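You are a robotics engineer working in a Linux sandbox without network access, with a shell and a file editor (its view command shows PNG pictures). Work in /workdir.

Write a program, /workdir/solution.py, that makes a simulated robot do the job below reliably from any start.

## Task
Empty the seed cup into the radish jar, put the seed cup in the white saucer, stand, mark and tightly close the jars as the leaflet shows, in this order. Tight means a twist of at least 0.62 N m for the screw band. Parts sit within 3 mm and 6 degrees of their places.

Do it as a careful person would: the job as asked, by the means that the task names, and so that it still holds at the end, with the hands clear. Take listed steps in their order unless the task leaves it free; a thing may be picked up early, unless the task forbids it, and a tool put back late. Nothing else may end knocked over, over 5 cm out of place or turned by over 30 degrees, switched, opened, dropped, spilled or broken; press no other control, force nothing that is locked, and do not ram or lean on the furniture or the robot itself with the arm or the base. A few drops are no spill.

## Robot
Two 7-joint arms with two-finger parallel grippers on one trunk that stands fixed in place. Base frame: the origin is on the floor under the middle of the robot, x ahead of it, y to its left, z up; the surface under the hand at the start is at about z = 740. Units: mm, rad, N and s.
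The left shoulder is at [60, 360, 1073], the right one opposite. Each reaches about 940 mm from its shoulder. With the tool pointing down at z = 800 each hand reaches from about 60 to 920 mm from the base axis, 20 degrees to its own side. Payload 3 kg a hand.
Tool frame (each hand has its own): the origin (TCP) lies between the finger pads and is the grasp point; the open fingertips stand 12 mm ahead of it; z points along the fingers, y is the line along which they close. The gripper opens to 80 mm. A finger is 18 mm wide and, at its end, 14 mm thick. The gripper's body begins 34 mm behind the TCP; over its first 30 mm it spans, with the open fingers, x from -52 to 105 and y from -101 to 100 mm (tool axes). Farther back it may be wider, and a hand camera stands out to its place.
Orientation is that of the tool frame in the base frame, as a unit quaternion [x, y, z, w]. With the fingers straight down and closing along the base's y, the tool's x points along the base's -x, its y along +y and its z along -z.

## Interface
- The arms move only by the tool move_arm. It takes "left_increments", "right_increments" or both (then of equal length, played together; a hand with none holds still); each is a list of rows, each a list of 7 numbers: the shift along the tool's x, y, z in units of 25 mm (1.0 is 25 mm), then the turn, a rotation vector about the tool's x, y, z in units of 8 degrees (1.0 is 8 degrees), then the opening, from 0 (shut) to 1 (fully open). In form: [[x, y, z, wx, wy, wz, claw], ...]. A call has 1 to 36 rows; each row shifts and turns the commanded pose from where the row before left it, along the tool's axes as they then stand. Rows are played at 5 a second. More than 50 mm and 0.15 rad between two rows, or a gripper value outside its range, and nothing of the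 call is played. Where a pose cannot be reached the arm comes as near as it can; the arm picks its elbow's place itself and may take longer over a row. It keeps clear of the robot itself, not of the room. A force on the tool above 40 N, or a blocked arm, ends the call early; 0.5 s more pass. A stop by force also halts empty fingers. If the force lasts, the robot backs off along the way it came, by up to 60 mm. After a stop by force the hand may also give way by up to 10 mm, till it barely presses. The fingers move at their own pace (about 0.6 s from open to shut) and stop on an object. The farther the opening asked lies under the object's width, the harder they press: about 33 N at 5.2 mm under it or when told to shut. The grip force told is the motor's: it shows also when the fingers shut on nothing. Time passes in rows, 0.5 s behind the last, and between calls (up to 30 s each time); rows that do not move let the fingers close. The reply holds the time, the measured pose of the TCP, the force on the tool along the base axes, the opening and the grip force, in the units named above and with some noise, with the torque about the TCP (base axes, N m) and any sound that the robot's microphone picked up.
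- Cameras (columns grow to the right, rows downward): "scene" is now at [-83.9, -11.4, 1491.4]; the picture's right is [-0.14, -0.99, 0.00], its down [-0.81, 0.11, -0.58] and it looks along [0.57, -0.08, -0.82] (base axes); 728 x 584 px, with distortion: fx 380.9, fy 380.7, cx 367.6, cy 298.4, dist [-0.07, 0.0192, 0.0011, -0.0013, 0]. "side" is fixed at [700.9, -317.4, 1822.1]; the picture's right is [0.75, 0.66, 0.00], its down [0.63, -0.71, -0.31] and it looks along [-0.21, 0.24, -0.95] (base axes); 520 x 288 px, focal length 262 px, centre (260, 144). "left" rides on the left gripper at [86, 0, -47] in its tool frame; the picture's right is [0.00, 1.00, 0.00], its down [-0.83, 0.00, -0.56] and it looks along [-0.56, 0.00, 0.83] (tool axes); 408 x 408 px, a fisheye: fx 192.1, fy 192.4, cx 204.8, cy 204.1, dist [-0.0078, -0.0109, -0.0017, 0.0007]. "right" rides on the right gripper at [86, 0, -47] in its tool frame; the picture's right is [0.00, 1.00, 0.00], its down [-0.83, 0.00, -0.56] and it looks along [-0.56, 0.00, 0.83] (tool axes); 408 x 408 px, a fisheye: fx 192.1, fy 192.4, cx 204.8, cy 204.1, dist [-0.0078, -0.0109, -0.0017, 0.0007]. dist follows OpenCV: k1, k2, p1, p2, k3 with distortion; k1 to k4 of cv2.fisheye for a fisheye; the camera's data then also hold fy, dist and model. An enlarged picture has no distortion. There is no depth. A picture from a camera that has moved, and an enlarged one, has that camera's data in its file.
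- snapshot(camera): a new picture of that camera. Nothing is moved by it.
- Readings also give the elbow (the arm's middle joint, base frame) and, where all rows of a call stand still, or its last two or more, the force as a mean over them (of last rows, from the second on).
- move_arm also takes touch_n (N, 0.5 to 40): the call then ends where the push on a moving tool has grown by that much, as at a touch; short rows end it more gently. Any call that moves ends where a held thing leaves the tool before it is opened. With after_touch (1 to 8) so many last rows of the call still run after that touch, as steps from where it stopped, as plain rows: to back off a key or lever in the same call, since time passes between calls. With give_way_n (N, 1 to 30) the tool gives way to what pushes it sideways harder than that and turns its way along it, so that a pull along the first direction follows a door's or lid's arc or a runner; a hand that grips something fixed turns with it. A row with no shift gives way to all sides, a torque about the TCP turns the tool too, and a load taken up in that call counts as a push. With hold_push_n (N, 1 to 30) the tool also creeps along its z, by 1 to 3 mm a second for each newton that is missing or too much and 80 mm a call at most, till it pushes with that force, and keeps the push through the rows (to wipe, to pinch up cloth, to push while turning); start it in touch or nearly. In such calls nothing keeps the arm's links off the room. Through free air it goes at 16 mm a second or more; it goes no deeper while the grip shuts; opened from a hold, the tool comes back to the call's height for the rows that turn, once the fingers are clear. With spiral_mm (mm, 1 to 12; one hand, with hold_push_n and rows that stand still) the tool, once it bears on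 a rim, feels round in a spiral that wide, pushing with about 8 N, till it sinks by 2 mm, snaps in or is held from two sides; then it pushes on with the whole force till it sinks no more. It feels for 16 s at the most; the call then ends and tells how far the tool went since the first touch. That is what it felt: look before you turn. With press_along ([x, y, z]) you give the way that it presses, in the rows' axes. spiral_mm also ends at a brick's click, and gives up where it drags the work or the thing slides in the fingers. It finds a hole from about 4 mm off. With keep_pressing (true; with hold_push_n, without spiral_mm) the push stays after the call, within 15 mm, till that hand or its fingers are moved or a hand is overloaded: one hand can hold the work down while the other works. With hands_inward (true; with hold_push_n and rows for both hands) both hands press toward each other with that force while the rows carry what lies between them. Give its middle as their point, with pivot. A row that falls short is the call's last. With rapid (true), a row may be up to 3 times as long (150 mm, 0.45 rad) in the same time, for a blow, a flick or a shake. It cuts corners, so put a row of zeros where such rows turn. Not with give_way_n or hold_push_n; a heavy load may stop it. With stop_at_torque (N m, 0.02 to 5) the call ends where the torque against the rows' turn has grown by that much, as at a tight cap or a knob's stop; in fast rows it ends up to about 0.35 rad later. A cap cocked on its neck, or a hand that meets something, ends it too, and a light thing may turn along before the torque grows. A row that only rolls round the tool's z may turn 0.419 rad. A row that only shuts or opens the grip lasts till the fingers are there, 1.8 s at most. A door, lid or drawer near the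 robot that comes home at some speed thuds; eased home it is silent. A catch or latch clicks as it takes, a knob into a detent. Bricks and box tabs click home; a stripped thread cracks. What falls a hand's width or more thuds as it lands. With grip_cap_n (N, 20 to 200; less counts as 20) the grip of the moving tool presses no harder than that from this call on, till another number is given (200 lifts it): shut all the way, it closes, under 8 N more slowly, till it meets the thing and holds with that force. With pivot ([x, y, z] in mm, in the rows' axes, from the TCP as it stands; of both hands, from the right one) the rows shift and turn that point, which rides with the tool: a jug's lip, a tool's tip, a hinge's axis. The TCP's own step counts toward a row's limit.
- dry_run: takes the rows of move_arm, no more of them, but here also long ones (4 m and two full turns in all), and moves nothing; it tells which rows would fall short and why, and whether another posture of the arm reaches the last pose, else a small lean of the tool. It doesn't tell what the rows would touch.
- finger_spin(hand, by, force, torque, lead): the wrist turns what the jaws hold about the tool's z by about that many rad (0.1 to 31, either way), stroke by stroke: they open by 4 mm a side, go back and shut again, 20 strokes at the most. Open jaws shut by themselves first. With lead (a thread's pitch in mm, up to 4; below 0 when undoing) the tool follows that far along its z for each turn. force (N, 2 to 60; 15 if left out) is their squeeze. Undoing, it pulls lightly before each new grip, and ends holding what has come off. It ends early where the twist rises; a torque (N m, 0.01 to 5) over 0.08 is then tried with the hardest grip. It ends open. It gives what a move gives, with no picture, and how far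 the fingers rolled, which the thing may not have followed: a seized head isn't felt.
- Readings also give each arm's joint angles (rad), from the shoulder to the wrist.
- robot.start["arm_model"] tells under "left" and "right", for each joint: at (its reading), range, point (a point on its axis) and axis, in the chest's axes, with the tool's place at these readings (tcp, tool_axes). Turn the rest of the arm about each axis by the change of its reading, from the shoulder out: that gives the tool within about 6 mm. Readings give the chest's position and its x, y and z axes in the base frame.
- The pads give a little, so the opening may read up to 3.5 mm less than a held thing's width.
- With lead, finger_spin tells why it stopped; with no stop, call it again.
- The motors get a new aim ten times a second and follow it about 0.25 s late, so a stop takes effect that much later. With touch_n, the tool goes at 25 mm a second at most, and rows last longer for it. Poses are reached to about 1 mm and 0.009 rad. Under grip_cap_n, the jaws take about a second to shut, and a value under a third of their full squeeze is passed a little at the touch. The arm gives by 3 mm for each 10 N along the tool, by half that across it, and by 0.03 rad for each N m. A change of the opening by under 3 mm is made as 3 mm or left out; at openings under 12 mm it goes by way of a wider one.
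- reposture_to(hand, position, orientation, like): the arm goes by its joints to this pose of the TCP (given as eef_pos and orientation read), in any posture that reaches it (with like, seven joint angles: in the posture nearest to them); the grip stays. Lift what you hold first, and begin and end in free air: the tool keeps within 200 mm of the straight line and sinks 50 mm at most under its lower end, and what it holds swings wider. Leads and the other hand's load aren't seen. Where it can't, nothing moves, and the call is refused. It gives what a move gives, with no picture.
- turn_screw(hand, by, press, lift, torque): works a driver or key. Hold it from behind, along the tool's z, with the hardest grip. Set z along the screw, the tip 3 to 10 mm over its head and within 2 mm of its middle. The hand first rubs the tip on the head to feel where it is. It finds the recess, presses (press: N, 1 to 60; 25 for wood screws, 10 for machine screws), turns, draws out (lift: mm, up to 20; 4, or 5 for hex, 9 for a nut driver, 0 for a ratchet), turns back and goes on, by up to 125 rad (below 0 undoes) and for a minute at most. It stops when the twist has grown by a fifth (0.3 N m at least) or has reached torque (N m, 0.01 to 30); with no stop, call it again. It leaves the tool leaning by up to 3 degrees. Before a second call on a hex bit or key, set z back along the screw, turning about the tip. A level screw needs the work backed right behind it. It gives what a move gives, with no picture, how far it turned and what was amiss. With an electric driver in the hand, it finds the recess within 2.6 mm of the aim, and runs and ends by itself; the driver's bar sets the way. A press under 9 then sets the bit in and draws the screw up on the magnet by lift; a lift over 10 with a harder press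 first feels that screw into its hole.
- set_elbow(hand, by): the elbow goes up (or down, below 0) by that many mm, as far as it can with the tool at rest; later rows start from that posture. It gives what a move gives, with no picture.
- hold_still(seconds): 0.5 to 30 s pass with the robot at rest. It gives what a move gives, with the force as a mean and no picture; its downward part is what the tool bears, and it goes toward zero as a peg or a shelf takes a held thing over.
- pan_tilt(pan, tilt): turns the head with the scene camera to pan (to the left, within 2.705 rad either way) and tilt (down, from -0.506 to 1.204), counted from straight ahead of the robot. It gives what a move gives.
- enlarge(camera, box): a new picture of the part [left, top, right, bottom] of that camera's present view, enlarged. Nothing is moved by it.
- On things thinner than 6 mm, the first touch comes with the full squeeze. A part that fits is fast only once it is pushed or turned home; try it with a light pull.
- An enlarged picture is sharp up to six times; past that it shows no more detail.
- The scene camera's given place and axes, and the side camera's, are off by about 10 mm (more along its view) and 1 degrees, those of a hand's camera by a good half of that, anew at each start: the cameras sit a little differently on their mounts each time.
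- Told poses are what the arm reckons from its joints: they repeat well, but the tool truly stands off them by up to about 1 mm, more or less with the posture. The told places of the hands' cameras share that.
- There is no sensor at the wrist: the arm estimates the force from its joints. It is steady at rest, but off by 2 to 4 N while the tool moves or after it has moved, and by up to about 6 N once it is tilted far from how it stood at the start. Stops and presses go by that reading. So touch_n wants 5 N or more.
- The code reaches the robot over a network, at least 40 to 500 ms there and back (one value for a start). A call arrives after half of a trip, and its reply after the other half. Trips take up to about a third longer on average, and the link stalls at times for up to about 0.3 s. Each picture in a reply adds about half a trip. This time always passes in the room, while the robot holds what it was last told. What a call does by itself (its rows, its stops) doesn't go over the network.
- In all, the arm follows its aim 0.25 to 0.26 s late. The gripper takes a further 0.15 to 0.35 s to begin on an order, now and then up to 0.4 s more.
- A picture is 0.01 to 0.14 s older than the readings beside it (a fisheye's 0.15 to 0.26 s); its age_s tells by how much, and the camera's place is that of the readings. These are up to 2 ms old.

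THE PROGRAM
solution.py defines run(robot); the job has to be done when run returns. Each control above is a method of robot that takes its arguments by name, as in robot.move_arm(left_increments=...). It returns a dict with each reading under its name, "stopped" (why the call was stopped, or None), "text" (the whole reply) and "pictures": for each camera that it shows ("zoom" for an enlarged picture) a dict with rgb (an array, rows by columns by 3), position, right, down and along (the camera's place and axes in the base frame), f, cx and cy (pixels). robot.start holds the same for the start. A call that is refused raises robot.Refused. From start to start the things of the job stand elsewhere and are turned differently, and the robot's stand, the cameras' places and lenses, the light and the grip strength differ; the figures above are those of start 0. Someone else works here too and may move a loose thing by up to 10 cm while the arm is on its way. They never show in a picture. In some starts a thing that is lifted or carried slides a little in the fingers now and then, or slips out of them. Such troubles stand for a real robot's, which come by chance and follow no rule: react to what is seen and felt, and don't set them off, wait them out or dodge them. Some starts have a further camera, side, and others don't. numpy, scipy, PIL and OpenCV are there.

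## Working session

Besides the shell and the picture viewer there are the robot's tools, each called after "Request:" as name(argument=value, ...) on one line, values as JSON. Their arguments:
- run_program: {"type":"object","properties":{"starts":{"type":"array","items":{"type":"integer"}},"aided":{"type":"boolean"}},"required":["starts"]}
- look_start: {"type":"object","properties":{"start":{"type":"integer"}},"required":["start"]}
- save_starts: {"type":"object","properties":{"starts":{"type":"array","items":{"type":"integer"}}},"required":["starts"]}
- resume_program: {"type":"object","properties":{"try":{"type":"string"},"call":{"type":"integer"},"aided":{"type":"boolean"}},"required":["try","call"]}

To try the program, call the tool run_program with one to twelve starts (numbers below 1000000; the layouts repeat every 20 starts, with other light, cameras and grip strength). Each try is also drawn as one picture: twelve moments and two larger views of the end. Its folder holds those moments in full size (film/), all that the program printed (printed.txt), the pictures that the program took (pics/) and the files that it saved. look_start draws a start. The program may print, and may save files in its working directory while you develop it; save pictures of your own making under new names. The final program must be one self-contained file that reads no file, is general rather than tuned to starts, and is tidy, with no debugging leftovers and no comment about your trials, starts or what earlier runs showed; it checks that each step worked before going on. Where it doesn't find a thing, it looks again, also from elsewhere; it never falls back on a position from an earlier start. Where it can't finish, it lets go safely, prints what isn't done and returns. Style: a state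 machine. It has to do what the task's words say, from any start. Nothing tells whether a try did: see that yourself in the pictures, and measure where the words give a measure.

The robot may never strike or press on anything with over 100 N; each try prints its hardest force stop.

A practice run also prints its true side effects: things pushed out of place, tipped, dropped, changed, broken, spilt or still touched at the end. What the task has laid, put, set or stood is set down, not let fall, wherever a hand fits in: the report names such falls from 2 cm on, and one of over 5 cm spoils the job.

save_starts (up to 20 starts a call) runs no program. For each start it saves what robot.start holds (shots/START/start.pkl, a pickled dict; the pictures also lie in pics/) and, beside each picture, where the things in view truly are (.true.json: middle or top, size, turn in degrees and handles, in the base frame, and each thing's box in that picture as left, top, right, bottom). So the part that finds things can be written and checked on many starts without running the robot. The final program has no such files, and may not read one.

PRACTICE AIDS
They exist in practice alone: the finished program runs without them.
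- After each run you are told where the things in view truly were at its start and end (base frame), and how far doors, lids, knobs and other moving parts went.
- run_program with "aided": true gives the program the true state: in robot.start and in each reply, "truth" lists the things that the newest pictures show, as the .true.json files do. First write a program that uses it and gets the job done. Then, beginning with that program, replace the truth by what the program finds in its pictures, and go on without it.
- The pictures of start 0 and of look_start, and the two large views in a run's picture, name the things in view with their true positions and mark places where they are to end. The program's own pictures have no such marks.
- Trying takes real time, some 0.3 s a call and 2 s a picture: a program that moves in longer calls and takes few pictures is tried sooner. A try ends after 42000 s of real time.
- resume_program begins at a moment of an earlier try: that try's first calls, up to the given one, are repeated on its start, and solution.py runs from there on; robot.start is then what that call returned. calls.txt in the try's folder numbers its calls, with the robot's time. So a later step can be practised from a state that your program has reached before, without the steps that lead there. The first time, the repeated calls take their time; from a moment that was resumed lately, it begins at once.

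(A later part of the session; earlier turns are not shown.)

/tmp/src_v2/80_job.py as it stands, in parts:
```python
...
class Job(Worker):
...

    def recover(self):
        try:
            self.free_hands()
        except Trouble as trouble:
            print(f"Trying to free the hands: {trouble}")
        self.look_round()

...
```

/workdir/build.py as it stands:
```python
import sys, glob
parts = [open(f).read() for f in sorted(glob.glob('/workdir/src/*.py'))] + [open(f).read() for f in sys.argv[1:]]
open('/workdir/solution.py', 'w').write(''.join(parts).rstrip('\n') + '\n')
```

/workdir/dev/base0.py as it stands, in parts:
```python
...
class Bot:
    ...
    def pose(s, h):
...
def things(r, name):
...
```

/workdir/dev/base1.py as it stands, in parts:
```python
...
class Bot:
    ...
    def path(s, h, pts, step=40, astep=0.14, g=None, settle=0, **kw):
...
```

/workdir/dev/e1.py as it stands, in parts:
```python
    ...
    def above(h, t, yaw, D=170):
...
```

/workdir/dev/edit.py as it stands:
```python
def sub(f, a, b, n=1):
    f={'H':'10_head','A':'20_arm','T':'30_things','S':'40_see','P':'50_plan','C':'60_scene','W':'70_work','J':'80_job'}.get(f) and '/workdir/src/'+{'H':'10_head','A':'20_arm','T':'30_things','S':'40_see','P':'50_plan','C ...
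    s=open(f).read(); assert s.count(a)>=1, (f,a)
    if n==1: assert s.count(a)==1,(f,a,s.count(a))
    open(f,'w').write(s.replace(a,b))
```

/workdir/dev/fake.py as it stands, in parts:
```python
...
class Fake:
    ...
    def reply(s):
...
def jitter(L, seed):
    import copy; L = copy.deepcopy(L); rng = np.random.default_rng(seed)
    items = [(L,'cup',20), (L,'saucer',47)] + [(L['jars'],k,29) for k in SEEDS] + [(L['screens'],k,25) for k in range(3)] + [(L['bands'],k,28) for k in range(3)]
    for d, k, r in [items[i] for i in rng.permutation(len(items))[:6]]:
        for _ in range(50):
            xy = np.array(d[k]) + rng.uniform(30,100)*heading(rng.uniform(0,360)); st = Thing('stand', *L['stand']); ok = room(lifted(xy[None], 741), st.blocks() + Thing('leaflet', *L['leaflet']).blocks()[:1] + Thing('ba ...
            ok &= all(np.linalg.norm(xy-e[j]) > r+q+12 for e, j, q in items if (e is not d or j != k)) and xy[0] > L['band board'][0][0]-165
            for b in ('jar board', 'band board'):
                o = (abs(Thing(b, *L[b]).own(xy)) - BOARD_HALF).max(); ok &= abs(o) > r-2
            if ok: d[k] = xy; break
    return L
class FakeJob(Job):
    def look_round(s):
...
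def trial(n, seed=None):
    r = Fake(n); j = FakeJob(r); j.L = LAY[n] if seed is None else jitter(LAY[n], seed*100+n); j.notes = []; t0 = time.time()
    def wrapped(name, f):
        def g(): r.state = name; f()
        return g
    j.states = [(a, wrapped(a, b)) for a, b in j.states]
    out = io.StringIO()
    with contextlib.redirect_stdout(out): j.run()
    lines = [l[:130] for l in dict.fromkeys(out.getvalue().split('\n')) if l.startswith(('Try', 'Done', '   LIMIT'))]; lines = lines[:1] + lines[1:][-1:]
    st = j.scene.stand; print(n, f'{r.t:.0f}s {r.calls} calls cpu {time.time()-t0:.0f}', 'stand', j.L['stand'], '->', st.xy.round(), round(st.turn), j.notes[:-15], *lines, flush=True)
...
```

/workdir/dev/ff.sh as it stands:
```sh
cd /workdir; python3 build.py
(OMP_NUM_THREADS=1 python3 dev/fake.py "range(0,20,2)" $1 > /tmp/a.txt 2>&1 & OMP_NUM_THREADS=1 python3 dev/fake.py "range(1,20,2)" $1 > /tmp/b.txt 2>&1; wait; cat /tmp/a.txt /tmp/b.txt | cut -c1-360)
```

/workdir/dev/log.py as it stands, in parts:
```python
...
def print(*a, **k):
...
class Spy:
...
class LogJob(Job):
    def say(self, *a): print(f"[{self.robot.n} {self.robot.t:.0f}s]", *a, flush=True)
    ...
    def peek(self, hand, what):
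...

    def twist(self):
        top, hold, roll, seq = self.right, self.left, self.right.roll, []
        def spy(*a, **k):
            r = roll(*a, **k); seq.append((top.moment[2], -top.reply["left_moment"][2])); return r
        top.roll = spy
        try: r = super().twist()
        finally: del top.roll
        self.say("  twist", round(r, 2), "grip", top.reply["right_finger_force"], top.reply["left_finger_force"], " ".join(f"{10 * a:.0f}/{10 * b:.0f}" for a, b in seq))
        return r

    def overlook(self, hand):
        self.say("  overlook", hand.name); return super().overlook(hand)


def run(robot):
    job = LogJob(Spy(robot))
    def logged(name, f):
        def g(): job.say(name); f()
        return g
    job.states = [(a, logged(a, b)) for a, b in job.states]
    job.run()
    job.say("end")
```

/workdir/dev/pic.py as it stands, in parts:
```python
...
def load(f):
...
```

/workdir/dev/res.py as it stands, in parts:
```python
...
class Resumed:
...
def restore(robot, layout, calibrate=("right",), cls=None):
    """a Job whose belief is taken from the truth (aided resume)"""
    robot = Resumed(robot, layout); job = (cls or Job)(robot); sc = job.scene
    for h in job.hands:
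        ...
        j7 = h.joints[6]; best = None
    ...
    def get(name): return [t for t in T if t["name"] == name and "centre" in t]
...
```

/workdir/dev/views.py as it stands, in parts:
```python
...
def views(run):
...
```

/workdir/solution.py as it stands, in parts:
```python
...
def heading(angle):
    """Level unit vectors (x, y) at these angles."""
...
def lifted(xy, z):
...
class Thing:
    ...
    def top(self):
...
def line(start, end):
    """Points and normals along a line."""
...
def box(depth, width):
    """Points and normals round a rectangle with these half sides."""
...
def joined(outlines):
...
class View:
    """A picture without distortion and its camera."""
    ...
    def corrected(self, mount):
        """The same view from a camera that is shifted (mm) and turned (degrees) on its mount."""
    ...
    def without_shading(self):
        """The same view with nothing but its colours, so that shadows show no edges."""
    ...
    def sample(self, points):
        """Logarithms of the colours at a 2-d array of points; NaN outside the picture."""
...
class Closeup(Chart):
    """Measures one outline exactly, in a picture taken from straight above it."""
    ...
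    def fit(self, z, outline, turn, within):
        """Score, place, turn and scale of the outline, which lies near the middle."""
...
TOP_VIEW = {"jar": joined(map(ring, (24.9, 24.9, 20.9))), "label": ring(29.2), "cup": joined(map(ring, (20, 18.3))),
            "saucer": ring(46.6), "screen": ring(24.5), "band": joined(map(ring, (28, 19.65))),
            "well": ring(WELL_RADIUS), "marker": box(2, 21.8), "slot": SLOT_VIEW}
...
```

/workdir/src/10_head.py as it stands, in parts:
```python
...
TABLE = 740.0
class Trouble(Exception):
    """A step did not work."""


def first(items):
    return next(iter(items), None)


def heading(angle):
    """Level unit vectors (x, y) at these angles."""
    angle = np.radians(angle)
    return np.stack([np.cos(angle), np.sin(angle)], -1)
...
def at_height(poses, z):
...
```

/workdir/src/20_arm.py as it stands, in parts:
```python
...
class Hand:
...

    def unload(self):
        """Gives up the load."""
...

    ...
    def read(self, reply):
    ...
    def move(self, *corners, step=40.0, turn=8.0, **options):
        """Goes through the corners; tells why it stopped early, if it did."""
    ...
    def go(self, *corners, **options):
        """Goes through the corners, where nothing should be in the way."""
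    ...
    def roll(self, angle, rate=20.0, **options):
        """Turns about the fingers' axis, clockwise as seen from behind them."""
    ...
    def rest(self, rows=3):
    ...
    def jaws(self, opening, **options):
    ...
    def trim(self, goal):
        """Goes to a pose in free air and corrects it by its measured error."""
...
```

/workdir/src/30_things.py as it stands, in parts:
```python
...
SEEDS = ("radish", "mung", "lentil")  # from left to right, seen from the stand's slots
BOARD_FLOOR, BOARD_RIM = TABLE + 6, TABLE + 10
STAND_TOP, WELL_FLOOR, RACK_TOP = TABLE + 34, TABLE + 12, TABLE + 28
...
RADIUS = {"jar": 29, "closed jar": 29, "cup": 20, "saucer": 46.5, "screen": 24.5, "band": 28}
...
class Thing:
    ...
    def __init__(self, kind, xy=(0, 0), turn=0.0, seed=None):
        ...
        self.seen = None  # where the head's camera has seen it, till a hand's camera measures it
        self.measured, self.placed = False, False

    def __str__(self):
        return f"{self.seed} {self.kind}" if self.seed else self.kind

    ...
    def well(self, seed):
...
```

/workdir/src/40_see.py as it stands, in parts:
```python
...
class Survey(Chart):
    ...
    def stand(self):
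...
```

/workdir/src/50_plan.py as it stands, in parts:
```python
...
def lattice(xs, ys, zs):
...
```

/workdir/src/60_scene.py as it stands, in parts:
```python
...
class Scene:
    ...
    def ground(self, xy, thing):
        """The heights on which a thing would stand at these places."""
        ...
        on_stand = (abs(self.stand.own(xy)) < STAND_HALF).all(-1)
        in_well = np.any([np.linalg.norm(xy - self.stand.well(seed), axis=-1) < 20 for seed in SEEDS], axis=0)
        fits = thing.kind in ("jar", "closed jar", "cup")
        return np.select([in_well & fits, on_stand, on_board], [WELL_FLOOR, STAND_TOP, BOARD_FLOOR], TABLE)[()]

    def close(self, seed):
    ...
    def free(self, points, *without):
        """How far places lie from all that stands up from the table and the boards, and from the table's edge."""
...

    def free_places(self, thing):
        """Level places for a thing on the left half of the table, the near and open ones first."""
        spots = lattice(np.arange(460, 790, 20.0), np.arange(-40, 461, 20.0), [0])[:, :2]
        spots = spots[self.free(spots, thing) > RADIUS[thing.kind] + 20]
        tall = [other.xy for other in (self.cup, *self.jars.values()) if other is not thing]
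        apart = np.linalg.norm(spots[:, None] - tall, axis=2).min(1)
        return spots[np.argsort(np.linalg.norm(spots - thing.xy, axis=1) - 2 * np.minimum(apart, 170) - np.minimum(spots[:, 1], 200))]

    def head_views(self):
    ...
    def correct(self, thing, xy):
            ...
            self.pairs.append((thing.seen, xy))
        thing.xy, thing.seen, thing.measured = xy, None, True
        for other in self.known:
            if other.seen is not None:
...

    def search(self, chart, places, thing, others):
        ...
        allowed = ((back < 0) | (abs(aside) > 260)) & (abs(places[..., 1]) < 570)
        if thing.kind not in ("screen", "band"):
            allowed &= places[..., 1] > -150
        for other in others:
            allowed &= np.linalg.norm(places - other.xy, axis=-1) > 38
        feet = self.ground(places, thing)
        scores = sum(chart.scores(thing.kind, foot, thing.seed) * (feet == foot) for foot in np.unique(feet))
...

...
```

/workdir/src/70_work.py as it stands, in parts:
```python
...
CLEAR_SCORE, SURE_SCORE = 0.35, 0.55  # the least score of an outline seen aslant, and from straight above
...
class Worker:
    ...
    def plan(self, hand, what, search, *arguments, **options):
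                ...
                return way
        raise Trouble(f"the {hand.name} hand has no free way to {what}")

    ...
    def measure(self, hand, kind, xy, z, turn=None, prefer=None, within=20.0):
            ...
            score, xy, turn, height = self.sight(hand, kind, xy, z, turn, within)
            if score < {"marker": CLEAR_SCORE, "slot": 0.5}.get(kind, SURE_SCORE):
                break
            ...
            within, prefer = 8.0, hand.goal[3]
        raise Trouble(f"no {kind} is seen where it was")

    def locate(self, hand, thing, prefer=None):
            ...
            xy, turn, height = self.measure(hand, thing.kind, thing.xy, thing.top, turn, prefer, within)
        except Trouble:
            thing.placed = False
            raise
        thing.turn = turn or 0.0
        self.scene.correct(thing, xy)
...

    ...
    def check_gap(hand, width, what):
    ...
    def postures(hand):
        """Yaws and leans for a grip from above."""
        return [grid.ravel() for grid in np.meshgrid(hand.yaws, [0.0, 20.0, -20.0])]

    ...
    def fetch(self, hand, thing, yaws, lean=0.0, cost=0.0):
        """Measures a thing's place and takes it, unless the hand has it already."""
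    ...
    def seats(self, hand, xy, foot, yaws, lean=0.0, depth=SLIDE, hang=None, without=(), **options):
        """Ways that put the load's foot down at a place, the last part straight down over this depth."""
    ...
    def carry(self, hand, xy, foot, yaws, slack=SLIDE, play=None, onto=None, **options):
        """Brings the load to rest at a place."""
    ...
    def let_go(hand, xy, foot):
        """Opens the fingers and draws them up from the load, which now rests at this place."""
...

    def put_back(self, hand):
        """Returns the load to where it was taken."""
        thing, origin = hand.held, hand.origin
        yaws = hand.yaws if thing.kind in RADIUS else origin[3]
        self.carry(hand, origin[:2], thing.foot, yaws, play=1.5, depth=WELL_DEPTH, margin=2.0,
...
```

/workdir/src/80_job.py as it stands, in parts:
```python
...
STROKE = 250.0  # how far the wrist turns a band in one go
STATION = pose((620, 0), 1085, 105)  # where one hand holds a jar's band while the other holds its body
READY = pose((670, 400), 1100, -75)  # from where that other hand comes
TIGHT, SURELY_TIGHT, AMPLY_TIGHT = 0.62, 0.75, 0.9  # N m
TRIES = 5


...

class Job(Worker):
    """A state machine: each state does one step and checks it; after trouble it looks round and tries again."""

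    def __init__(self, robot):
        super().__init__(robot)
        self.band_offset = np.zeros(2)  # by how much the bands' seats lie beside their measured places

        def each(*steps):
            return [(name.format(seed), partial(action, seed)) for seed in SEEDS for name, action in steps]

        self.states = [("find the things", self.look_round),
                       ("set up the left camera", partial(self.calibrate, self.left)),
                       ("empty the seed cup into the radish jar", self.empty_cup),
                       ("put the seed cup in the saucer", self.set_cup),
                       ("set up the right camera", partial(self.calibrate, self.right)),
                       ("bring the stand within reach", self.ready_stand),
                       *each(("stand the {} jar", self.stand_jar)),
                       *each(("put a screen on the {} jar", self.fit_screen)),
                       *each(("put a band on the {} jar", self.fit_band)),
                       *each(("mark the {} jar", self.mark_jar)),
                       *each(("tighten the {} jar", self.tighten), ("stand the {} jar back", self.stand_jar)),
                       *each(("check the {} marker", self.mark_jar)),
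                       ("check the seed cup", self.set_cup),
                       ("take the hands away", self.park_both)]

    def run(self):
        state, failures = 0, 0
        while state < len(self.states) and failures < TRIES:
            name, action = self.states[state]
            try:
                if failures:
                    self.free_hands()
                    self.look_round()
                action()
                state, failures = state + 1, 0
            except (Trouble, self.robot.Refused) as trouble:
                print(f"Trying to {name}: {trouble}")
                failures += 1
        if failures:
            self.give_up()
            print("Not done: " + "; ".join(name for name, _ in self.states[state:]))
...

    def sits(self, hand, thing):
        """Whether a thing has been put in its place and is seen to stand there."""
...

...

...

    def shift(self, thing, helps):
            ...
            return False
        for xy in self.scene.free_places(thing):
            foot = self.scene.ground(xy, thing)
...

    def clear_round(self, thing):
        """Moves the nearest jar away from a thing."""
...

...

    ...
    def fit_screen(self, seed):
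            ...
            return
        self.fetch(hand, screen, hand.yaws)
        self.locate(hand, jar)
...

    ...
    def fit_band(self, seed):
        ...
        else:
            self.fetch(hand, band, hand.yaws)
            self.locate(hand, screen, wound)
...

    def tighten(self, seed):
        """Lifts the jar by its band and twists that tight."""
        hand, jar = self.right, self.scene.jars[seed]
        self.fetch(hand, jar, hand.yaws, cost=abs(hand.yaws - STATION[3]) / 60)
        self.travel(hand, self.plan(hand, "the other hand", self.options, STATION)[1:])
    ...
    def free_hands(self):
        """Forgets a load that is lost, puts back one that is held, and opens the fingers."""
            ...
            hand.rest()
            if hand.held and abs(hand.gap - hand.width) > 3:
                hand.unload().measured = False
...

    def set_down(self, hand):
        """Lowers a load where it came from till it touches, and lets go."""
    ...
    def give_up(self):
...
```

View /workdir/pics/mk.png

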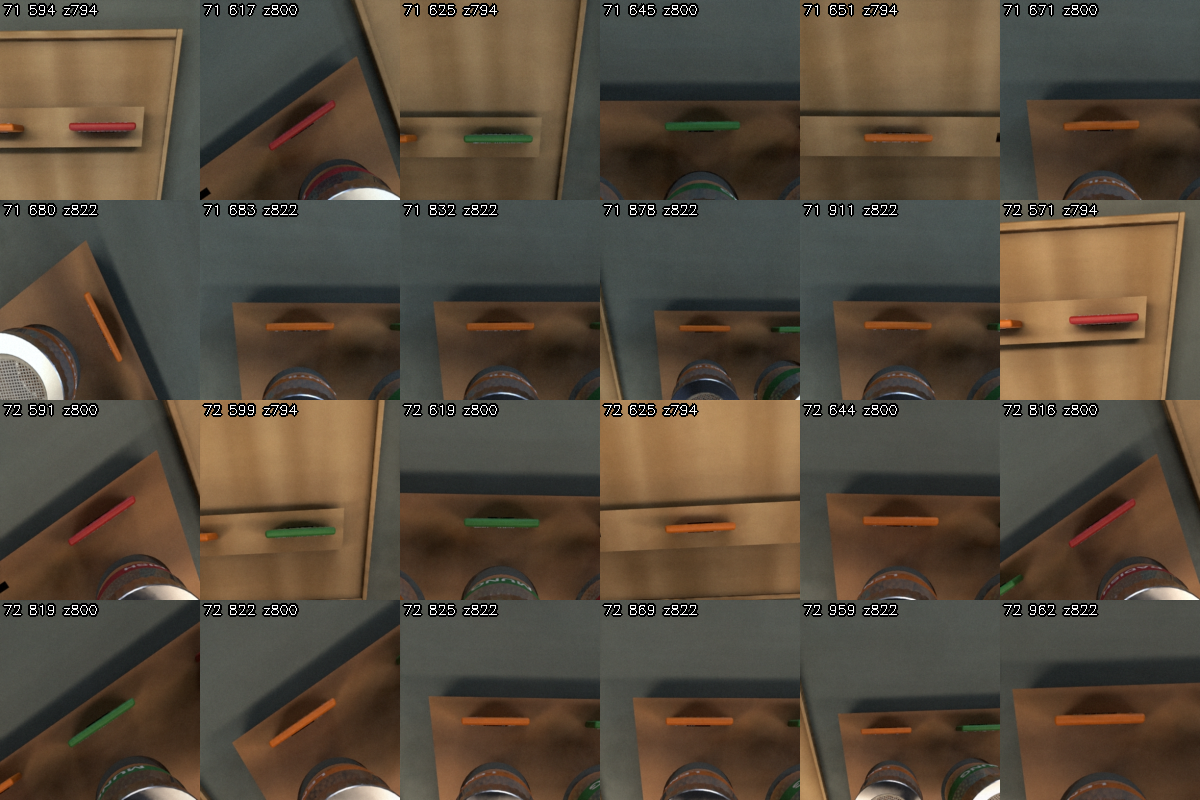

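```bash
cd /workdir && python3 build.py && cat > /tmp/mk2.py <<'EOF'
import sys,pickle; sys.path.insert(0,'/workdir')
from solution import *
np.set_printoptions(precision=1,suppress=True,linewidth=200)
M=pickle.load(open('/tmp/markers.pkl','rb'))
def profile(view,xy,z,turn):
    s=np.arange(-32,32.01,0.2); pts=lifted(xy+s[:,None,None]*heading(turn+90)+np.array([-0.6,0,0.6])[None,:,None]*heading(turn),z)
    c=np.nanmean(view.sample(pts),1); mid=np.median(c[abs(s)<12],0); d=np.linalg.norm(c-mid,axis=1); ends=[]
    for sg in (1,-1):
        far=np.median(d[(sg*s>26)]); k=np.where((sg*s>12)&(d>far/2))[0]; ends.append(s[k[0] if sg>0 else k[-1]])
    return xy+np.mean(ends)*heading(turn+90), ends[0]-ends[1]
def variant(view,v,z,outline,shade):
    span=26+v['within']; xy=v['xy']
    ch=Closeup(view if shade else view.without_shading(),xy,span)
    sc,p,t,s=ch.fit(z,outline,v['turn'],v['within']); top=view.at+(lifted(p,z)-view.at)/s
    return sc,top[:2],t,top[2]-z
ends=joined(line((-1.3,s*21.8),(1.3,s*21.8)) for s in (1,-1))
heavy=joined([box(2,21.8)]+[ends]*8)
R=[]
for r,v in M:
    view=View(v['pic']).corrected(v['mount']); z=v['z']
    if z>805: z=800.
    a=variant(view,v,z,TOP_VIEW['marker'],False); b=variant(view,v,z,heavy,False); c=variant(view,v,z,heavy,True)
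    p,L=profile(view,b[1],z,b[2]); al=heading(b[2]+90)
    R.append([L]+[x for o in (a,b,c) for x in (o[0],(o[1]-p)@al,(o[1]-p)@heading(b[2]),o[3])])
    if max(abs(a[3]),abs(b[3]),abs(c[3]))>7 or abs(L-44)>1.5: print(r[-7:],v['n'],np.array(R[-1]).round(2))
R=np.array(R); np.set_printoptions(precision=2)
print('mean',R.mean(0)); print('std',R.std(0)); print('min',R.min(0)); print('max',R.max(0))
EOF
python3 /tmp/mk2.py
```

```text
start71 671 [ 43.6   0.5  -3.3  -0.  -21.6   0.5  -0.4  -0.    3.6   0.7  -0.4  -0.3   3.6]
start72 822 [ 43.2   0.4  -3.6   0.2 -26.3   0.4  -0.2   0.    3.5   0.7  -0.4  -0.2   1.8]
start72 962 [ 43.4   0.5   6.6  -0.1 -64.6   0.4  -0.3   0.    4.    0.7  -0.3  -0.1   3.9]
start72 1004 [ 43.2   0.5   5.9   0.3 -54.6   0.4  -0.2  -0.    5.    0.7  -0.3  -0.3   4. ]
start73 601 [42.2  0.6 -1.2  0.   2.3  0.5 -1.3 -0.   3.5  0.7 -1.3 -0.1  3.5]
start73 642 [42.4  0.6 -0.1  0.1  1.6  0.5 -0.2  0.   3.4  0.7 -0.2 -0.2  3.5]
start74 489 [36.8  0.6  1.6  0.   1.4  0.5  1.6  0.   3.2  0.6  1.8  0.   3.9]
start74 540 [33.2  0.7  0.3  0.   0.8  0.6  0.4  0.   2.9  0.7  0.5 -0.1  3.5]
start76 646 [41.8  0.6 -0.5 -0.   0.9  0.5 -0.5 -0.   1.9  0.6 -0.3  0.   3.2]
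start76 796 [40.2  0.6  1.7 -0.   0.9  0.5  1.7 -0.   2.   0.6  1.9  0.1  3.7]
start76 802 [42.   0.6 -0.6 -0.   0.1  0.5 -0.4 -0.   2.1  0.7 -0.1  0.   3.7]
start77 696 [43.6  0.6 -0.4 -0.   1.1  0.5 -0.4 -0.   1.6  0.7  2.5 -4.  12.2]
mean [43.03  0.55 -0.16  0.    0.1   0.5  -0.23 -0.    3.4   0.66 -0.18 -0.08  3.15]
std [ 1.42  0.06  1.19  0.06 10.32  0.05  0.4   0.    1.17  0.02  0.51  0.45  1.43]
min [ 33.2    0.4   -3.6   -0.15 -64.58   0.39  -1.3   -0.     0.72   0.61  -1.31  -3.99   1.74]
max [44.6   0.65  6.58  0.27  5.78  0.57  1.7   0.    5.82  0.7   2.49  0.21 12.16]
```

```bash
cd /workdir/dev && python3 - <<'EOF'
from edit import sub
sub('T','''SLOT_VIEW = box(2.5, 8.5)
''','''SLOT_VIEW = box(2.5, 8.5)
MARKER_VIEW = joined([box(2, 22.2)] + 6 * [line((-1.3, s * 22.2), (1.3, s * 22.2)) for s in (1, -1)])
''')
sub('C','"marker": box(2, 21.8)','"marker": MARKER_VIEW')
EOF
cd .. && python3 build.py && cat > /tmp/mk3.py <<'EOF'
import sys,pickle,glob; sys.path.insert(0,'/workdir'); sys.path.insert(0,'/workdir/dev')
from solution import *
from views import views
R={'marker':[],'slot':[]}
for run in sorted(glob.glob('/workdir/runs/036*/views.pkl')):
    for v in views(run.split('/')[-2]):
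        if v['tag']=='sight' and v['kind'] in R:
            view=View(v['pic']).corrected(v['mount']); z=v['z'] if 780<v['z']<805 else 800.
            sc,p,t,s=Closeup(view.without_shading(),v['xy'],26+v['within']).fit(z,MARKER_VIEW,v['turn'],v['within'])
            R[v['kind']].append((sc,(view.at[2]-z)*(1-1/s)))
for k,r in R.items(): r=np.array(r); print(k,len(r),r.mean(0).round(2),r.min(0).round(2),r.max(0).round(2))
EOF
python3 /tmp/mk3.py; grep -h "twist" runs/036_*/log.txt runs/034_*/log.txt | sed 's/^\[[0-9]* [0-9]*s\] *//' | awk '{n=NF-5; if (n>14) print; else short=short" "$2"("n")"} END {print short}' | cut -c1-200
```

```text
marker 83 [ 0.51 -0.12] [ 0.4  -2.84] [0.58 1.99]
slot 25 [ 0.08 -7.14] [  0.05 -23.92] [0.1  3.83]
twist 0.88 grip 29.8 32.0 4/9 6/9 3/8 2/6 1/7 5/12 8/12 9/13 8/11 9/11 7/9 6/8 5/9 6/9 5/8 2/8 2/6 2/6 6/12 9/13 9/12 6/9 6/9 8/10 6/9 4/8 3/8 2/6 2/6 3/9
twist 0.88 grip 28.6 29.6 4/7 2/6 6/8 8/9 9/11 11/13 8/13 9/10 8/10 6/9 7/7 6/8 6/6 5/5 4/5 4/5 4/6 8/10 9/11 10/11 10/11 8/11 6/9 7/8 6/8 6/6 4/5 5/5 6/5 9/9
twist 0.96 grip 30.3 29.7 5/8 7/10 8/9 10/13 9/11 7/9 6/8 6/10 6/9 4/7 3/6 3/6 7/9 10/11 12/11 10/14
twist 1.09 grip 28.6 27.4 5/5 6/7 8/8 7/7 7/7 6/8 9/12 9/12 7/11 8/10 6/9 6/8 5/9 5/9 5/9 7/11 11/15
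twist 0.73 grip 37.2 33.5 3/4 3/4 8/8 8/9 8/8 9/8 9/10 4/5 4/7 4/7 8/11 9/10 8/9 6/7 5/7 5/5 4/4 3/3 1/2 3/4 7/7 8/9 8/10 8/8 6/6 6/6 5/6 5/4 4/2 2/1
twist 0.86 grip 34.9 36.6 9/10 10/12 9/9 8/8 6/7 5/6 4/5 3/3 1/3 5/6 7/6 10/10 10/10 11/9 10/9 8/8 6/5 6/5 6/5 7/7 8/7 8/8 9/9 3/3 3/4 3/4 4/5 4/5 5/5 -0/0
twist 0.94 grip 35.4 35.2 4/4 8/7 9/5 7/4 6/6 8/7 7/7 6/6 5/6 3/5 5/4 3/2 4/4 6/7 9/9
twist 0.86 grip 37.0 36.9 5/6 6/7 6/6 5/7 4/6 2/4 1/2 1/3 5/5 8/10 9/10 8/10 8/9 7/4 7/3 6/3 4/2 4/3 2/1 1/0 4/4 8/8 11/9 10/9 10/9 8/7 10/9 10/8 8/8 6/6
twist 0.77 grip 29.7 31.6 2/2 3/1 2/0 1/-0 1/-0 1/0 4/4 6/6 6/7 5/7 5/7 4/4 3/3 2/2 3/1 2/2 0/0 0/0 4/3 5/3 6/5 6/7 3/6 3/7 2/7 1/4 1/4 1/1 0/3 2/3
twist 0.94 grip 30.9 31.0 4/2 4/6 4/6 2/6 5/6 5/6 3/5 2/5 2/4 1/3 1/2 0/2 2/4 6/8 7/8
twist 0.88 grip 37.6 34.5 4/5 6/9 6/9 4/7 7/9 6/9 6/6 5/5 4/4 3/4 2/3 -0/1 -1/1 5/6 6/9 3/6 3/7 5/8 6/9 7/12 6/10 4/10 5/9 4/8 2/8 2/7 2/5 0/4 4/9 6/10
twist 0.96 grip 28.3 28.1 4/3 8/6 9/7 8/7 6/6 6/6 5/4 3/3 6/5 10/7 8/8 7/7 7/8 5/5 6/5 6/5 9/10
twist 0.8 grip 29.5 29.2 2/4 2/3 3/3 5/6 8/7 8/8 6/7 8/8 7/6 6/5 6/5 5/4 6/3 4/3 2/1 2/1 5/4 9/7 9/6 10/6 7/5 4/5 5/6 4/7 5/8 6/5 5/5 4/5 1/3 1/2
twist 1.06 grip 34.6 34.0 4/2 4/0 5/3 8/5 9/7 10/6 11/6 9/5 8/6 10/8 5/2 6/3 10/6 10/6 13/9
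 1.05(4) 1.02(6) 1.0(3) 0.91(5) 0.91(8) 0.9(6) 0.99(3) 1.1(3) 1.13(5) 0.91(2) 0.92(3) 0.96(9) 1.1(3) 0.96(10) 1.1(9) 1.0(10) 0.94(5) 0.98(4) 0.96(3) 0.96(3) 0.94(6) 0.94(5) 1.1(3) 0.99(9) 1.11(3) 1.02
```

```bash
cd /workdir/dev && python3 - <<'EOF'
from edit import sub
sub('H','''import copy
from functools''','''import copy
from collections import Counter, namedtuple
from functools''')
sub('H','''    """A step did not work."""
''','''    """A step did not work."""


class Missing(Trouble):
    """A thing is not seen where it should be."""


class NoWay(Trouble):
    """A hand cannot get to where it should go."""
''')
sub('T','''        self.measured, self.placed = False, False
''','''        self.measured, self.placed = False, False
        self.returned = False  # whether it has been put back after trouble
        self.absent = []  # places at which it was looked for in vain
''')
# scene
sub('C','''        in_well = np.any([np.linalg.norm(xy - self.stand.well(seed), axis=-1) < 20 for seed in SEEDS], axis=0)
        fits = thing.kind in ("jar", "closed jar", "cup")
        return np.select([in_well & fits, on_stand, on_board], [WELL_FLOOR, STAND_TOP, BOARD_FLOOR], TABLE)[()]
''','''        hole = self.stand.slot if thing.kind == "marker" else self.stand.well
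        in_hole = np.any([np.linalg.norm(xy - hole(seed), axis=-1) < 20 for seed in SEEDS], axis=0)
        return np.select([in_hole, on_stand, on_board], [WELL_FLOOR, STAND_TOP, BOARD_FLOOR], TABLE)[()]
''')
sub('C','''    def free_places(self, thing):
        """Level places for a thing on the left half of the table, the near and open ones first."""
        spots = lattice(np.arange(460, 790, 20.0), np.arange(-40, 461, 20.0), [0])[:, :2]
        spots = spots[self.free(spots, thing) > RADIUS[thing.kind] + 20]
        tall = [other.xy for other in (self.cup, *self.jars.values()) if other is not thing]
        apart = np.linalg.norm(spots[:, None] - tall, axis=2).min(1)
        return spots[np.argsort(np.linalg.norm(spots - thing.xy, axis=1) - 2 * np.minimum(apart, 170) - np.minimum(spots[:, 1], 200))]
''','''    def free_places(self, thing, side):
        """Level places for a thing on one half of the table, the near and open ones first."""
        spots = lattice(np.arange(460, 790, 20.0), side * np.arange(-40, 461, 20.0), [0])[:, :2]
        spots = spots[self.free(spots, thing) > RADIUS[thing.kind] + 20]
        tall = [other.xy for other in (self.cup, *self.jars.values()) if other is not thing]
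        openness = 2 * np.minimum(np.linalg.norm(spots[:, None] - tall, axis=2).min(1), 170)
        return spots[np.argsort(np.linalg.norm(spots - thing.xy, axis=1) - openness - np.minimum(side * spots[:, 1], 200))]
''')
sub('C','''        thing.xy, thing.seen, thing.measured = xy, None, True
''','''        thing.xy, thing.seen, thing.measured, thing.absent = xy, None, True, []
''')
sub('C','''        if thing.kind not in ("screen", "band"):
            allowed &= places[..., 1] > -150
        for other in others:
            allowed &= np.linalg.norm(places - other.xy, axis=-1) > 38
''','''        if thing.kind in ("jar", "cup", "saucer"):
            allowed &= places[..., 1] > -150
        for other in others:
            allowed &= np.linalg.norm(places - other.xy, axis=-1) > 38
        for xy in thing.absent:
            allowed &= np.linalg.norm(places - xy, axis=-1) > 20
''')
# worker
sub('W','''        raise Trouble(f"the {hand.name} hand has no free way to {what}")''','''        raise NoWay(f"the {hand.name} hand has no free way to {what}")''')
sub('W','''            if score < {"marker": CLEAR_SCORE, "slot": 0.5}.get(kind, SURE_SCORE):''','''            if score < {"marker": 0.25, "slot": 0.5}.get(kind, SURE_SCORE):''')
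sub('W','''        raise Trouble(f"no {kind} is seen where it was")''','''        raise Missing(f"no {kind} is seen where it was")''')
sub('W','''        except Trouble:
            thing.placed = False
            raise
''','''        except Missing:
            thing.placed, thing.measured = False, False
            thing.absent.append(thing.xy)
            raise
''')
sub('W','''[0.0, 20.0, -20.0])]''','''[0.0, 20.0, -20.0, 35.0, -35.0])]''')
sub('W','''    def put_back(self, hand):
        """Returns the load to where it was taken."""
        thing, origin = hand.held, hand.origin
        yaws''','''    def put_aside(self, hand):
        """Stands the load on a free place."""
        thing = hand.held
        for xy in self.scene.free_places(thing, hand.side):
            foot = self.scene.ground(xy, thing)
            if first(self.seats(hand, xy, foot, hand.yaws, hand.origin[4])):
                self.carry(hand, xy, foot, hand.yaws)
                return self.let_go(hand, xy, foot)
        raise NoWay(f"there is no free place for the {thing}")

    def put_back(self, hand):
        """Returns the load to where it was taken; if that has not helped before, it goes to another place."""
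        thing, origin = hand.held, hand.origin
        if thing.returned and thing.kind in RADIUS:
            return self.put_aside(hand)
        thing.returned = True
        yaws''')
# job
sub('J','''STATION = pose((620, 0), 1085, 105)  # where one hand holds a jar's band while the other holds its body
READY = pose((670, 400), 1100, -75)  # from where that other hand comes
TIGHT, SURELY_TIGHT, AMPLY_TIGHT = 0.62, 0.75, 0.9  # N m
TRIES = 5
''','''# One hand holds a jar's band at the station while the other holds its body. Their fingers
# close crosswise, so that the jar cannot work its way out of either.
STATION, HOLD, READY = pose((620, 0), 1085, 40), pose((619, 4), 997, -75, 90), pose((670, 400), 1100, -75)
TIGHT, SURELY_TIGHT, AMPLY_TIGHT = 0.62, 0.75, 0.9  # N m
TRIES = 6

State = namedtuple("State", "name action thing", defaults=[None])
''')
s=open('/workdir/src/80_job.py').read()
a=s.index('class Job(Worker):'); b=s.index('    def sits(self')
s=s[:a]+'''class Job(Worker):
    """A state machine. Each state does one step and checks it, and the first one that is due comes next.

    Trouble leads to a state that frees the hands and looks round.
    """

    def __init__(self, robot):
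        super().__init__(robot)
        scene = self.scene
        self.band_offset = np.zeros(2)  # by how much the bands' seats lie beside their measured places

        def each(name, action, things):
            return [State(name.format(seed), partial(action, seed), things.get(seed)) for seed in SEEDS]

        self.states = [State("find the things", self.look_round),
                       State("set up the left camera", partial(self.calibrate, self.left)),
                       State("empty the seed cup into the radish jar", self.empty_cup),
                       State("put the seed cup in the saucer", self.set_cup, scene.cup),
                       State("set up the right camera", partial(self.calibrate, self.right)),
                       State("bring the stand within reach", self.ready_stand),
                       *each("stand the {} jar", self.stand_jar, scene.jars),
                       *each("put a screen on the {} jar", self.fit_screen, scene.screens),
                       *each("put a band on the {} jar", self.fit_band, scene.bands),
                       *each("mark the {} jar", self.mark_jar, scene.markers),
                       *each("tighten the {} jar", self.tighten, {}),
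                       *each("check the {} marker", self.mark_jar, {}),
                       State("check the seed cup", self.set_cup),
                       State("take the hands away", self.park_both)]
        self.recovery = State("recover", self.recover)
        self.passed = set()

    def due(self):
        """The states that have not been passed, or whose thing has left its place since."""
        return [state for state in self.states if state not in self.passed or (state.thing and not state.thing.placed)]

    def run(self):
        state, failures = self.states[0], Counter()
        while state and failures[state] < TRIES:
            try:
                state.action()
                self.passed.add(state)
                state = first(self.due())
            except (Trouble, self.robot.Refused) as trouble:
                print(f"Trying to {state.name}: {trouble}")
                failures[state] += 1
                state = self.recovery
        if state:
            self.give_up()
            print("Not done: " + "; ".join(state.name for state in self.due()))
        else:
            print("Done.")

'''+s[b:]
a=s.index('    def twist(self):'); b=s.index('    def tighten(self')
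s=s[:a]+'''    def twist(self):
        """Twists the band against the other hand's hold, and gives the greatest twist that both hands felt."""
        top, holder = self.right, self.left

        def felt():
            holder.read(top.reply)
            return (top.moment[2] - holder.moment[2]) / 2

        top.roll(4)  # the wrist's own friction now acts as it will in the twist
        slack, greatest = felt(), 0.0
        holder.jaws(0, grip_cap_n=200)
        holder.rest()
        self.check_gap(holder, 56.5, "jar")
        for _ in range(24):
            top.roll(2)
            greatest = max(greatest, felt() - slack)
            if greatest > AMPLY_TIGHT or not top.holds():
                break
        return greatest

    def hand_back(self):
        """Leaves the jar to the right hand alone, once that is sure to hold it."""
        top, holder = self.right, self.left
        for lower in (0, 7, 14):
            if not top.holds() and holder.opening == 0:
                top.jaws(80)
                top.trim(at_height(STATION, STATION[2] - lower))
                top.jaws(0)
        holder.jaws(80)
        top.trim(at_height(STATION, top.goal[2]))

    def hold_and_twist(self):
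        """Holds the jar at the station with the left hand while the right one twists, with new holds if need be."""
        holder, greatest = self.left, 0.0
        before, close = (pose(HOLD[:2] - distance * heading(HOLD[3]), *HOLD[2:]) for distance in (90, 45))
        holder.opening = 80
        holder.go(READY, before, step=48, turn=8.3)
        try:
            holder.trim(close)
            if holder.move(HOLD, step=5, touch_n=8):
                raise Trouble("something is in the way of the fingers at the jar")
            for _ in range(3):
                try:
                    greatest = max(greatest, self.twist())
                finally:
                    self.hand_back()
                if greatest > SURELY_TIGHT:
                    break
            return greatest
        finally:
            holder.go(before, step=25)
            holder.go(READY, step=48, turn=8.3)

'''+s[b:]
open('/workdir/src/80_job.py','w').write(s)
sub('A','''    def unload(self):''','''    def holds(self):
        """Whether the fingers are as far apart as their load is wide."""
        return abs(self.gap - self.width) < 3

    def unload(self):''')
sub('J','''            if hand.held and abs(hand.gap - hand.width) > 3:''','''            if hand.held and not hand.holds():''')
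sub('J','''    def set_down(self, hand):''','''    def recover(self):
        self.free_hands()
        self.look_round()

    def set_down(self, hand):''')
sub('J','''self.scene.free_places(thing):''','''self.scene.free_places(thing, hand.side):''')
sub('J','''    def clear_round(self, thing):''','''    def pick(self, hand, thing, cost=0.0):
        """Takes a round thing from straight above. One that stands too awkwardly is first moved to a free place."""
        try:
            self.fetch(hand, thing, hand.yaws, cost=cost)
        except NoWay:
            self.fetch(hand, thing, *self.postures(hand))
            self.put_aside(hand)
            self.fetch(hand, thing, hand.yaws, cost=cost)

    def clear_round(self, thing):''')
sub('J','self.fetch(hand, screen, hand.yaws)','self.pick(hand, screen)')
sub('J','self.fetch(hand, band, hand.yaws)','self.pick(hand, band)')
sub('J','self.fetch(hand, jar, hand.yaws, cost=abs(hand.yaws - STATION[3]) / 60)','self.pick(hand, jar, cost=abs(hand.yaws - STATION[3]) / 60)')
# dev helpers
sub('/workdir/dev/log.py','job.states = [(a, logged(a, b)) for a, b in job.states]','job.states = [s._replace(action=logged(s.name, s.action)) for s in job.states]')
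sub('/workdir/dev/fake.py','j.states = [(a, wrapped(a, b)) for a, b in j.states]','j.states = [s._replace(action=wrapped(s.name, s.action)) for s in j.states]')
EOF
cd ..
time bash dev/ff.sh | cut -c1-170
```

```text
0 866s 498 calls cpu 8 stand ([697.0, -4.0], 8.0) -> [685.   0.] 0 ['cup:120/-50', 'stand:8'] Done.
2 824s 480 calls cpu 7 stand ([617.0, 8.0], 1.0) -> [617.   8.] 1 ['cup:-180/-50'] Done.
4 887s 509 calls cpu 10 stand ([620.0, 46.0], -117.0) -> [625.  45.] 0 ['radish jar:-60', 'cup:-75/-50', 'stand:-117'] Done.
6 849s 495 calls cpu 7 stand ([683.0, -16.0], -3.0) -> [655.   0.] 0 ['cup:-120/-50', 'stand:-3'] Done.
8 905s 512 calls cpu 13 stand ([794.0, 59.0], 96.0) -> [685.  30.] 15 ['cup:90/-50', 'lentil jar:-60', 'stand:-84'] Done.
10 883s 512 calls cpu 10 stand ([709.0, -9.0], 26.0) -> [670. -15.] 0 ['radish jar:-90', 'cup:-135/-50', 'stand:26'] Done.
12 852s 495 calls cpu 7 stand ([614.0, 45.0], 5.0) -> [610.  60.] 0 ['cup:-30/-50', 'stand:5'] Done.
14 886s 513 calls cpu 15 stand ([613.0, 60.0], 82.0) -> [613.  60.] 82 ['cup:-90', 'radish jar:-60', 'cup:45/-50'] Done.
16 846s 492 calls cpu 8 stand ([705.0, 46.0], 176.0) -> [670.  45.] 45 ['cup:-60/-50', 'stand:-4'] Done.
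18 895s 513 calls cpu 12 stand ([728.0, 39.0], -1.0) -> [685.  30.] 15 ['cup:105/-50', 'radish jar:-60', 'stand:-1'] Done.
1 875s 509 calls cpu 13 stand ([615.0, -37.0], 104.0) -> [610. -30.] 75 ['radish jar:-60', 'cup:120/-50', 'stand:-76'] Done.
3 856s 499 calls cpu 12 stand ([572.0, 3.0], -90.0) -> [580.   0.] 45 ['cup:-120/-50', 'stand:-90'] Done.
5 852s 496 calls cpu 16 stand ([556.0, -97.0], -90.0) -> [625. -45.] 0 ['cup:-60/-50', 'stand:-90'] Done.
7 858s 496 calls cpu 7 stand ([601.0, -6.0], 141.0) -> [595.   0.] 90 ['cup:-165/-50', 'stand:-39'] Done.
9 846s 494 calls cpu 8 stand ([676.0, 48.0], -175.0) -> [670.  45.] 45 ['cup:-120/-50', 'stand:5'] Done.
11 840s 495 calls cpu 7 stand ([643.0, -5.0], -16.0) -> [640.   0.] 0 ['cup:-165/-50', 'stand:-16'] Done.
13 862s 497 calls cpu 11 stand ([776.0, 0.0], -117.0) -> [685.   0.] 0 ['cup:-180/-50', 'stand:-117'] Done.
15 813s 477 calls cpu 7 stand ([552.0, -12.0], 88.0) -> [552. -12.] 88 ['cup:75/-50'] Done.
17 868s 500 calls cpu 8 stand ([712.0, 35.0], -4.0) -> [670.  15.] 0 ['cup:-60/-50', 'stand:-4'] Done.
19 885s 511 calls cpu 21 stand ([598.0, -81.0], -113.0) -> [625. -45.] 0 ['cup:-120', 'cup:135/-50', 'stand:-113']    LIMIT mark the mung jar right [ 500. -400. 1120.   6
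real	1m50.129s
user	3m23.699s
sys	0m2.187s
```

```bash
cd /workdir && sed -i 's/l\[:130\] for l/l[:200] for l/; s/lines = lines\[:1\] + lines\[1:\]\[-1:\]/lines = lines[:2] + lines[2:][-1:]/' dev/fake.py && python3 dev/fake.py "[19]"; cat > dev/e13.py <<'EOF'

def run(robot):
    job = restore(Spy(robot), LAYOUT, cls=LogJob); sc = job.scene
    job.robot.truth = []
    job.states = [s._replace(action=(lambda s: lambda: (job.say(s.name), s.action()))(s)) for s in job.states if not s.name.startswith(SKIP) or s.thing]
    job.passed = {s for s in job.states if s.thing and s.thing.placed}
    job.states.insert(0, State("begin", lambda: None))
    job.run()
SKIP = ("find", "set up", "empty", "bring", "check the seed")
LAYOUT = 0
EOF
python3 - <<'EOF'
import sys; sys.path.insert(0,'/workdir/dev')
from edit import sub
sub('/workdir/dev/res.py','    robot = Resumed(robot, layout); job','    robot = Spy(Resumed(robot._r, layout)) if hasattr(robot, "_r") else Resumed(robot, layout); job')
sub('/workdir/dev/log.py','''seq.append((top.moment[2], -top.reply["left_moment"][2])); return r''','''seq.append((top.moment[2], -top.reply["left_moment"][2])); gaps.append(top.gap); return r''')
sub('/workdir/dev/log.py','top, hold, roll, seq = self.right, self.left, self.right.roll, []','top, hold, roll, seq, gaps = self.right, self.left, self.right.roll, [], []')
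sub('/workdir/dev/log.py','''" ".join(f"{10 * a:.0f}/{10 * b:.0f}" for a, b in seq))''','''" ".join(f"{10 * a:.0f}/{10 * b:.0f}" for a, b in seq), "gap", min(gaps), hold.gap, "F", top.force)
        self.peek(top, "twisted")''')
EOF
python3 build.py dev/log.py dev/res.py dev/e13.py
```

```text
19 885s 511 calls cpu 22 stand ([598.0, -81.0], -113.0) -> [625. -45.] 0 ['cup:-120', 'cup:135/-50', 'stand:-113']    LIMIT mark the mung jar right [ 500. -400. 1120.   60.   -0.] [1.29 0.96 1.53 0.76 2.2  1.63 1.95] 41.0 Done.
```

Request:
resume_program(try="036_start80", call=286, aided=true)

```text
start 80: the program ran to its end; ended at 1785 s after 679 calls; force stops 0; side effects: none; picture: runs/043_start80/film.png
truly, at the start (base frame, mm): seed cup middle [577.0, 205.0, 763.0], turned -165.0 degrees; radish jar middle [665.0, 206.0, 798.0], turned -93.0 degrees; cup saucer top [623.0, 370.0, 750.0], turned 101.0 degrees; wooden jar stand middle [697.0, -4.0, 757.0], turned -82.0 degrees; radish marker middle [745.0, -395.0, 770.0], turned -90.0 degrees; sprouting screen middle [545.0, -227.0, 752.0], turned -90.0 degrees; mung jar middle [775.0, 306.0, 798.0], turned -93.0 degrees; mung marker middle [745.0, -235.0, 770.0], turned -90.0 degrees; sprouting screen middle [532.0, -308.0, 752.0], turned -18.0 degrees; lentil jar middle [560.0, 81.0, 792.0], turned 84.0 degrees; lentil marker middle [745.0, -315.0, 770.0], turned -90.0 degrees; sprouting screen middle [514.0, -426.0, 752.0], turned -171.0 degrees; screw band middle [640.0, -227.0, 756.0], turned 90.0 degrees; screw band middle [694.0, -339.0, 756.0], turned 178.0 degrees; screw band middle [617.0, -395.0, 756.0], turned 173.0 degrees; jar board middle [661.0, 295.0, 745.0], turned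 -88.0 degrees
truly, at the end (base frame, mm): seed cup middle [623.0, 369.0, 767.0], turned -75.0 degrees; radish jar middle [701.0, 85.0, 804.0], turned 23.0 degrees; cup saucer top [623.0, 370.0, 750.0], turned 101.0 degrees; wooden jar stand middle [686.0, 0.0, 757.0], turned -90.0 degrees; radish marker middle [645.0, 86.0, 776.0], turned -89.0 degrees; sprouting screen middle [701.0, 0.0, 857.0], turned 70.0 degrees; mung jar middle [701.0, -1.0, 804.0], turned 35.0 degrees; mung marker middle [643.0, 0.0, 776.0], turned -90.0 degrees; sprouting screen middle [701.0, 86.0, 857.0], turned -113.0 degrees; lentil jar middle [700.0, -86.0, 804.0], turned -163.0 degrees; lentil marker middle [643.0, -86.0, 776.0], turned -89.0 degrees; sprouting screen middle [700.0, -85.0, 857.0], turned -61.0 degrees; screw band middle [701.0, 85.0, 856.0], turned -49.0 degrees; screw band middle [701.0, -1.0, 856.0], turned -92.0 degrees; screw band middle [700.0, -86.0, 856.0], turned -56.0 degrees; white saucer middle [623.0, 370.0, 753.0], turned 101.0 degrees
Trying to put a band on the lentil jar: the band stops 12 mm over its seat
Trying to recover: the right hand was stopped in row 18 (right hand): the held thing left the tool; the commanded pose is now the measured one
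Done.
```

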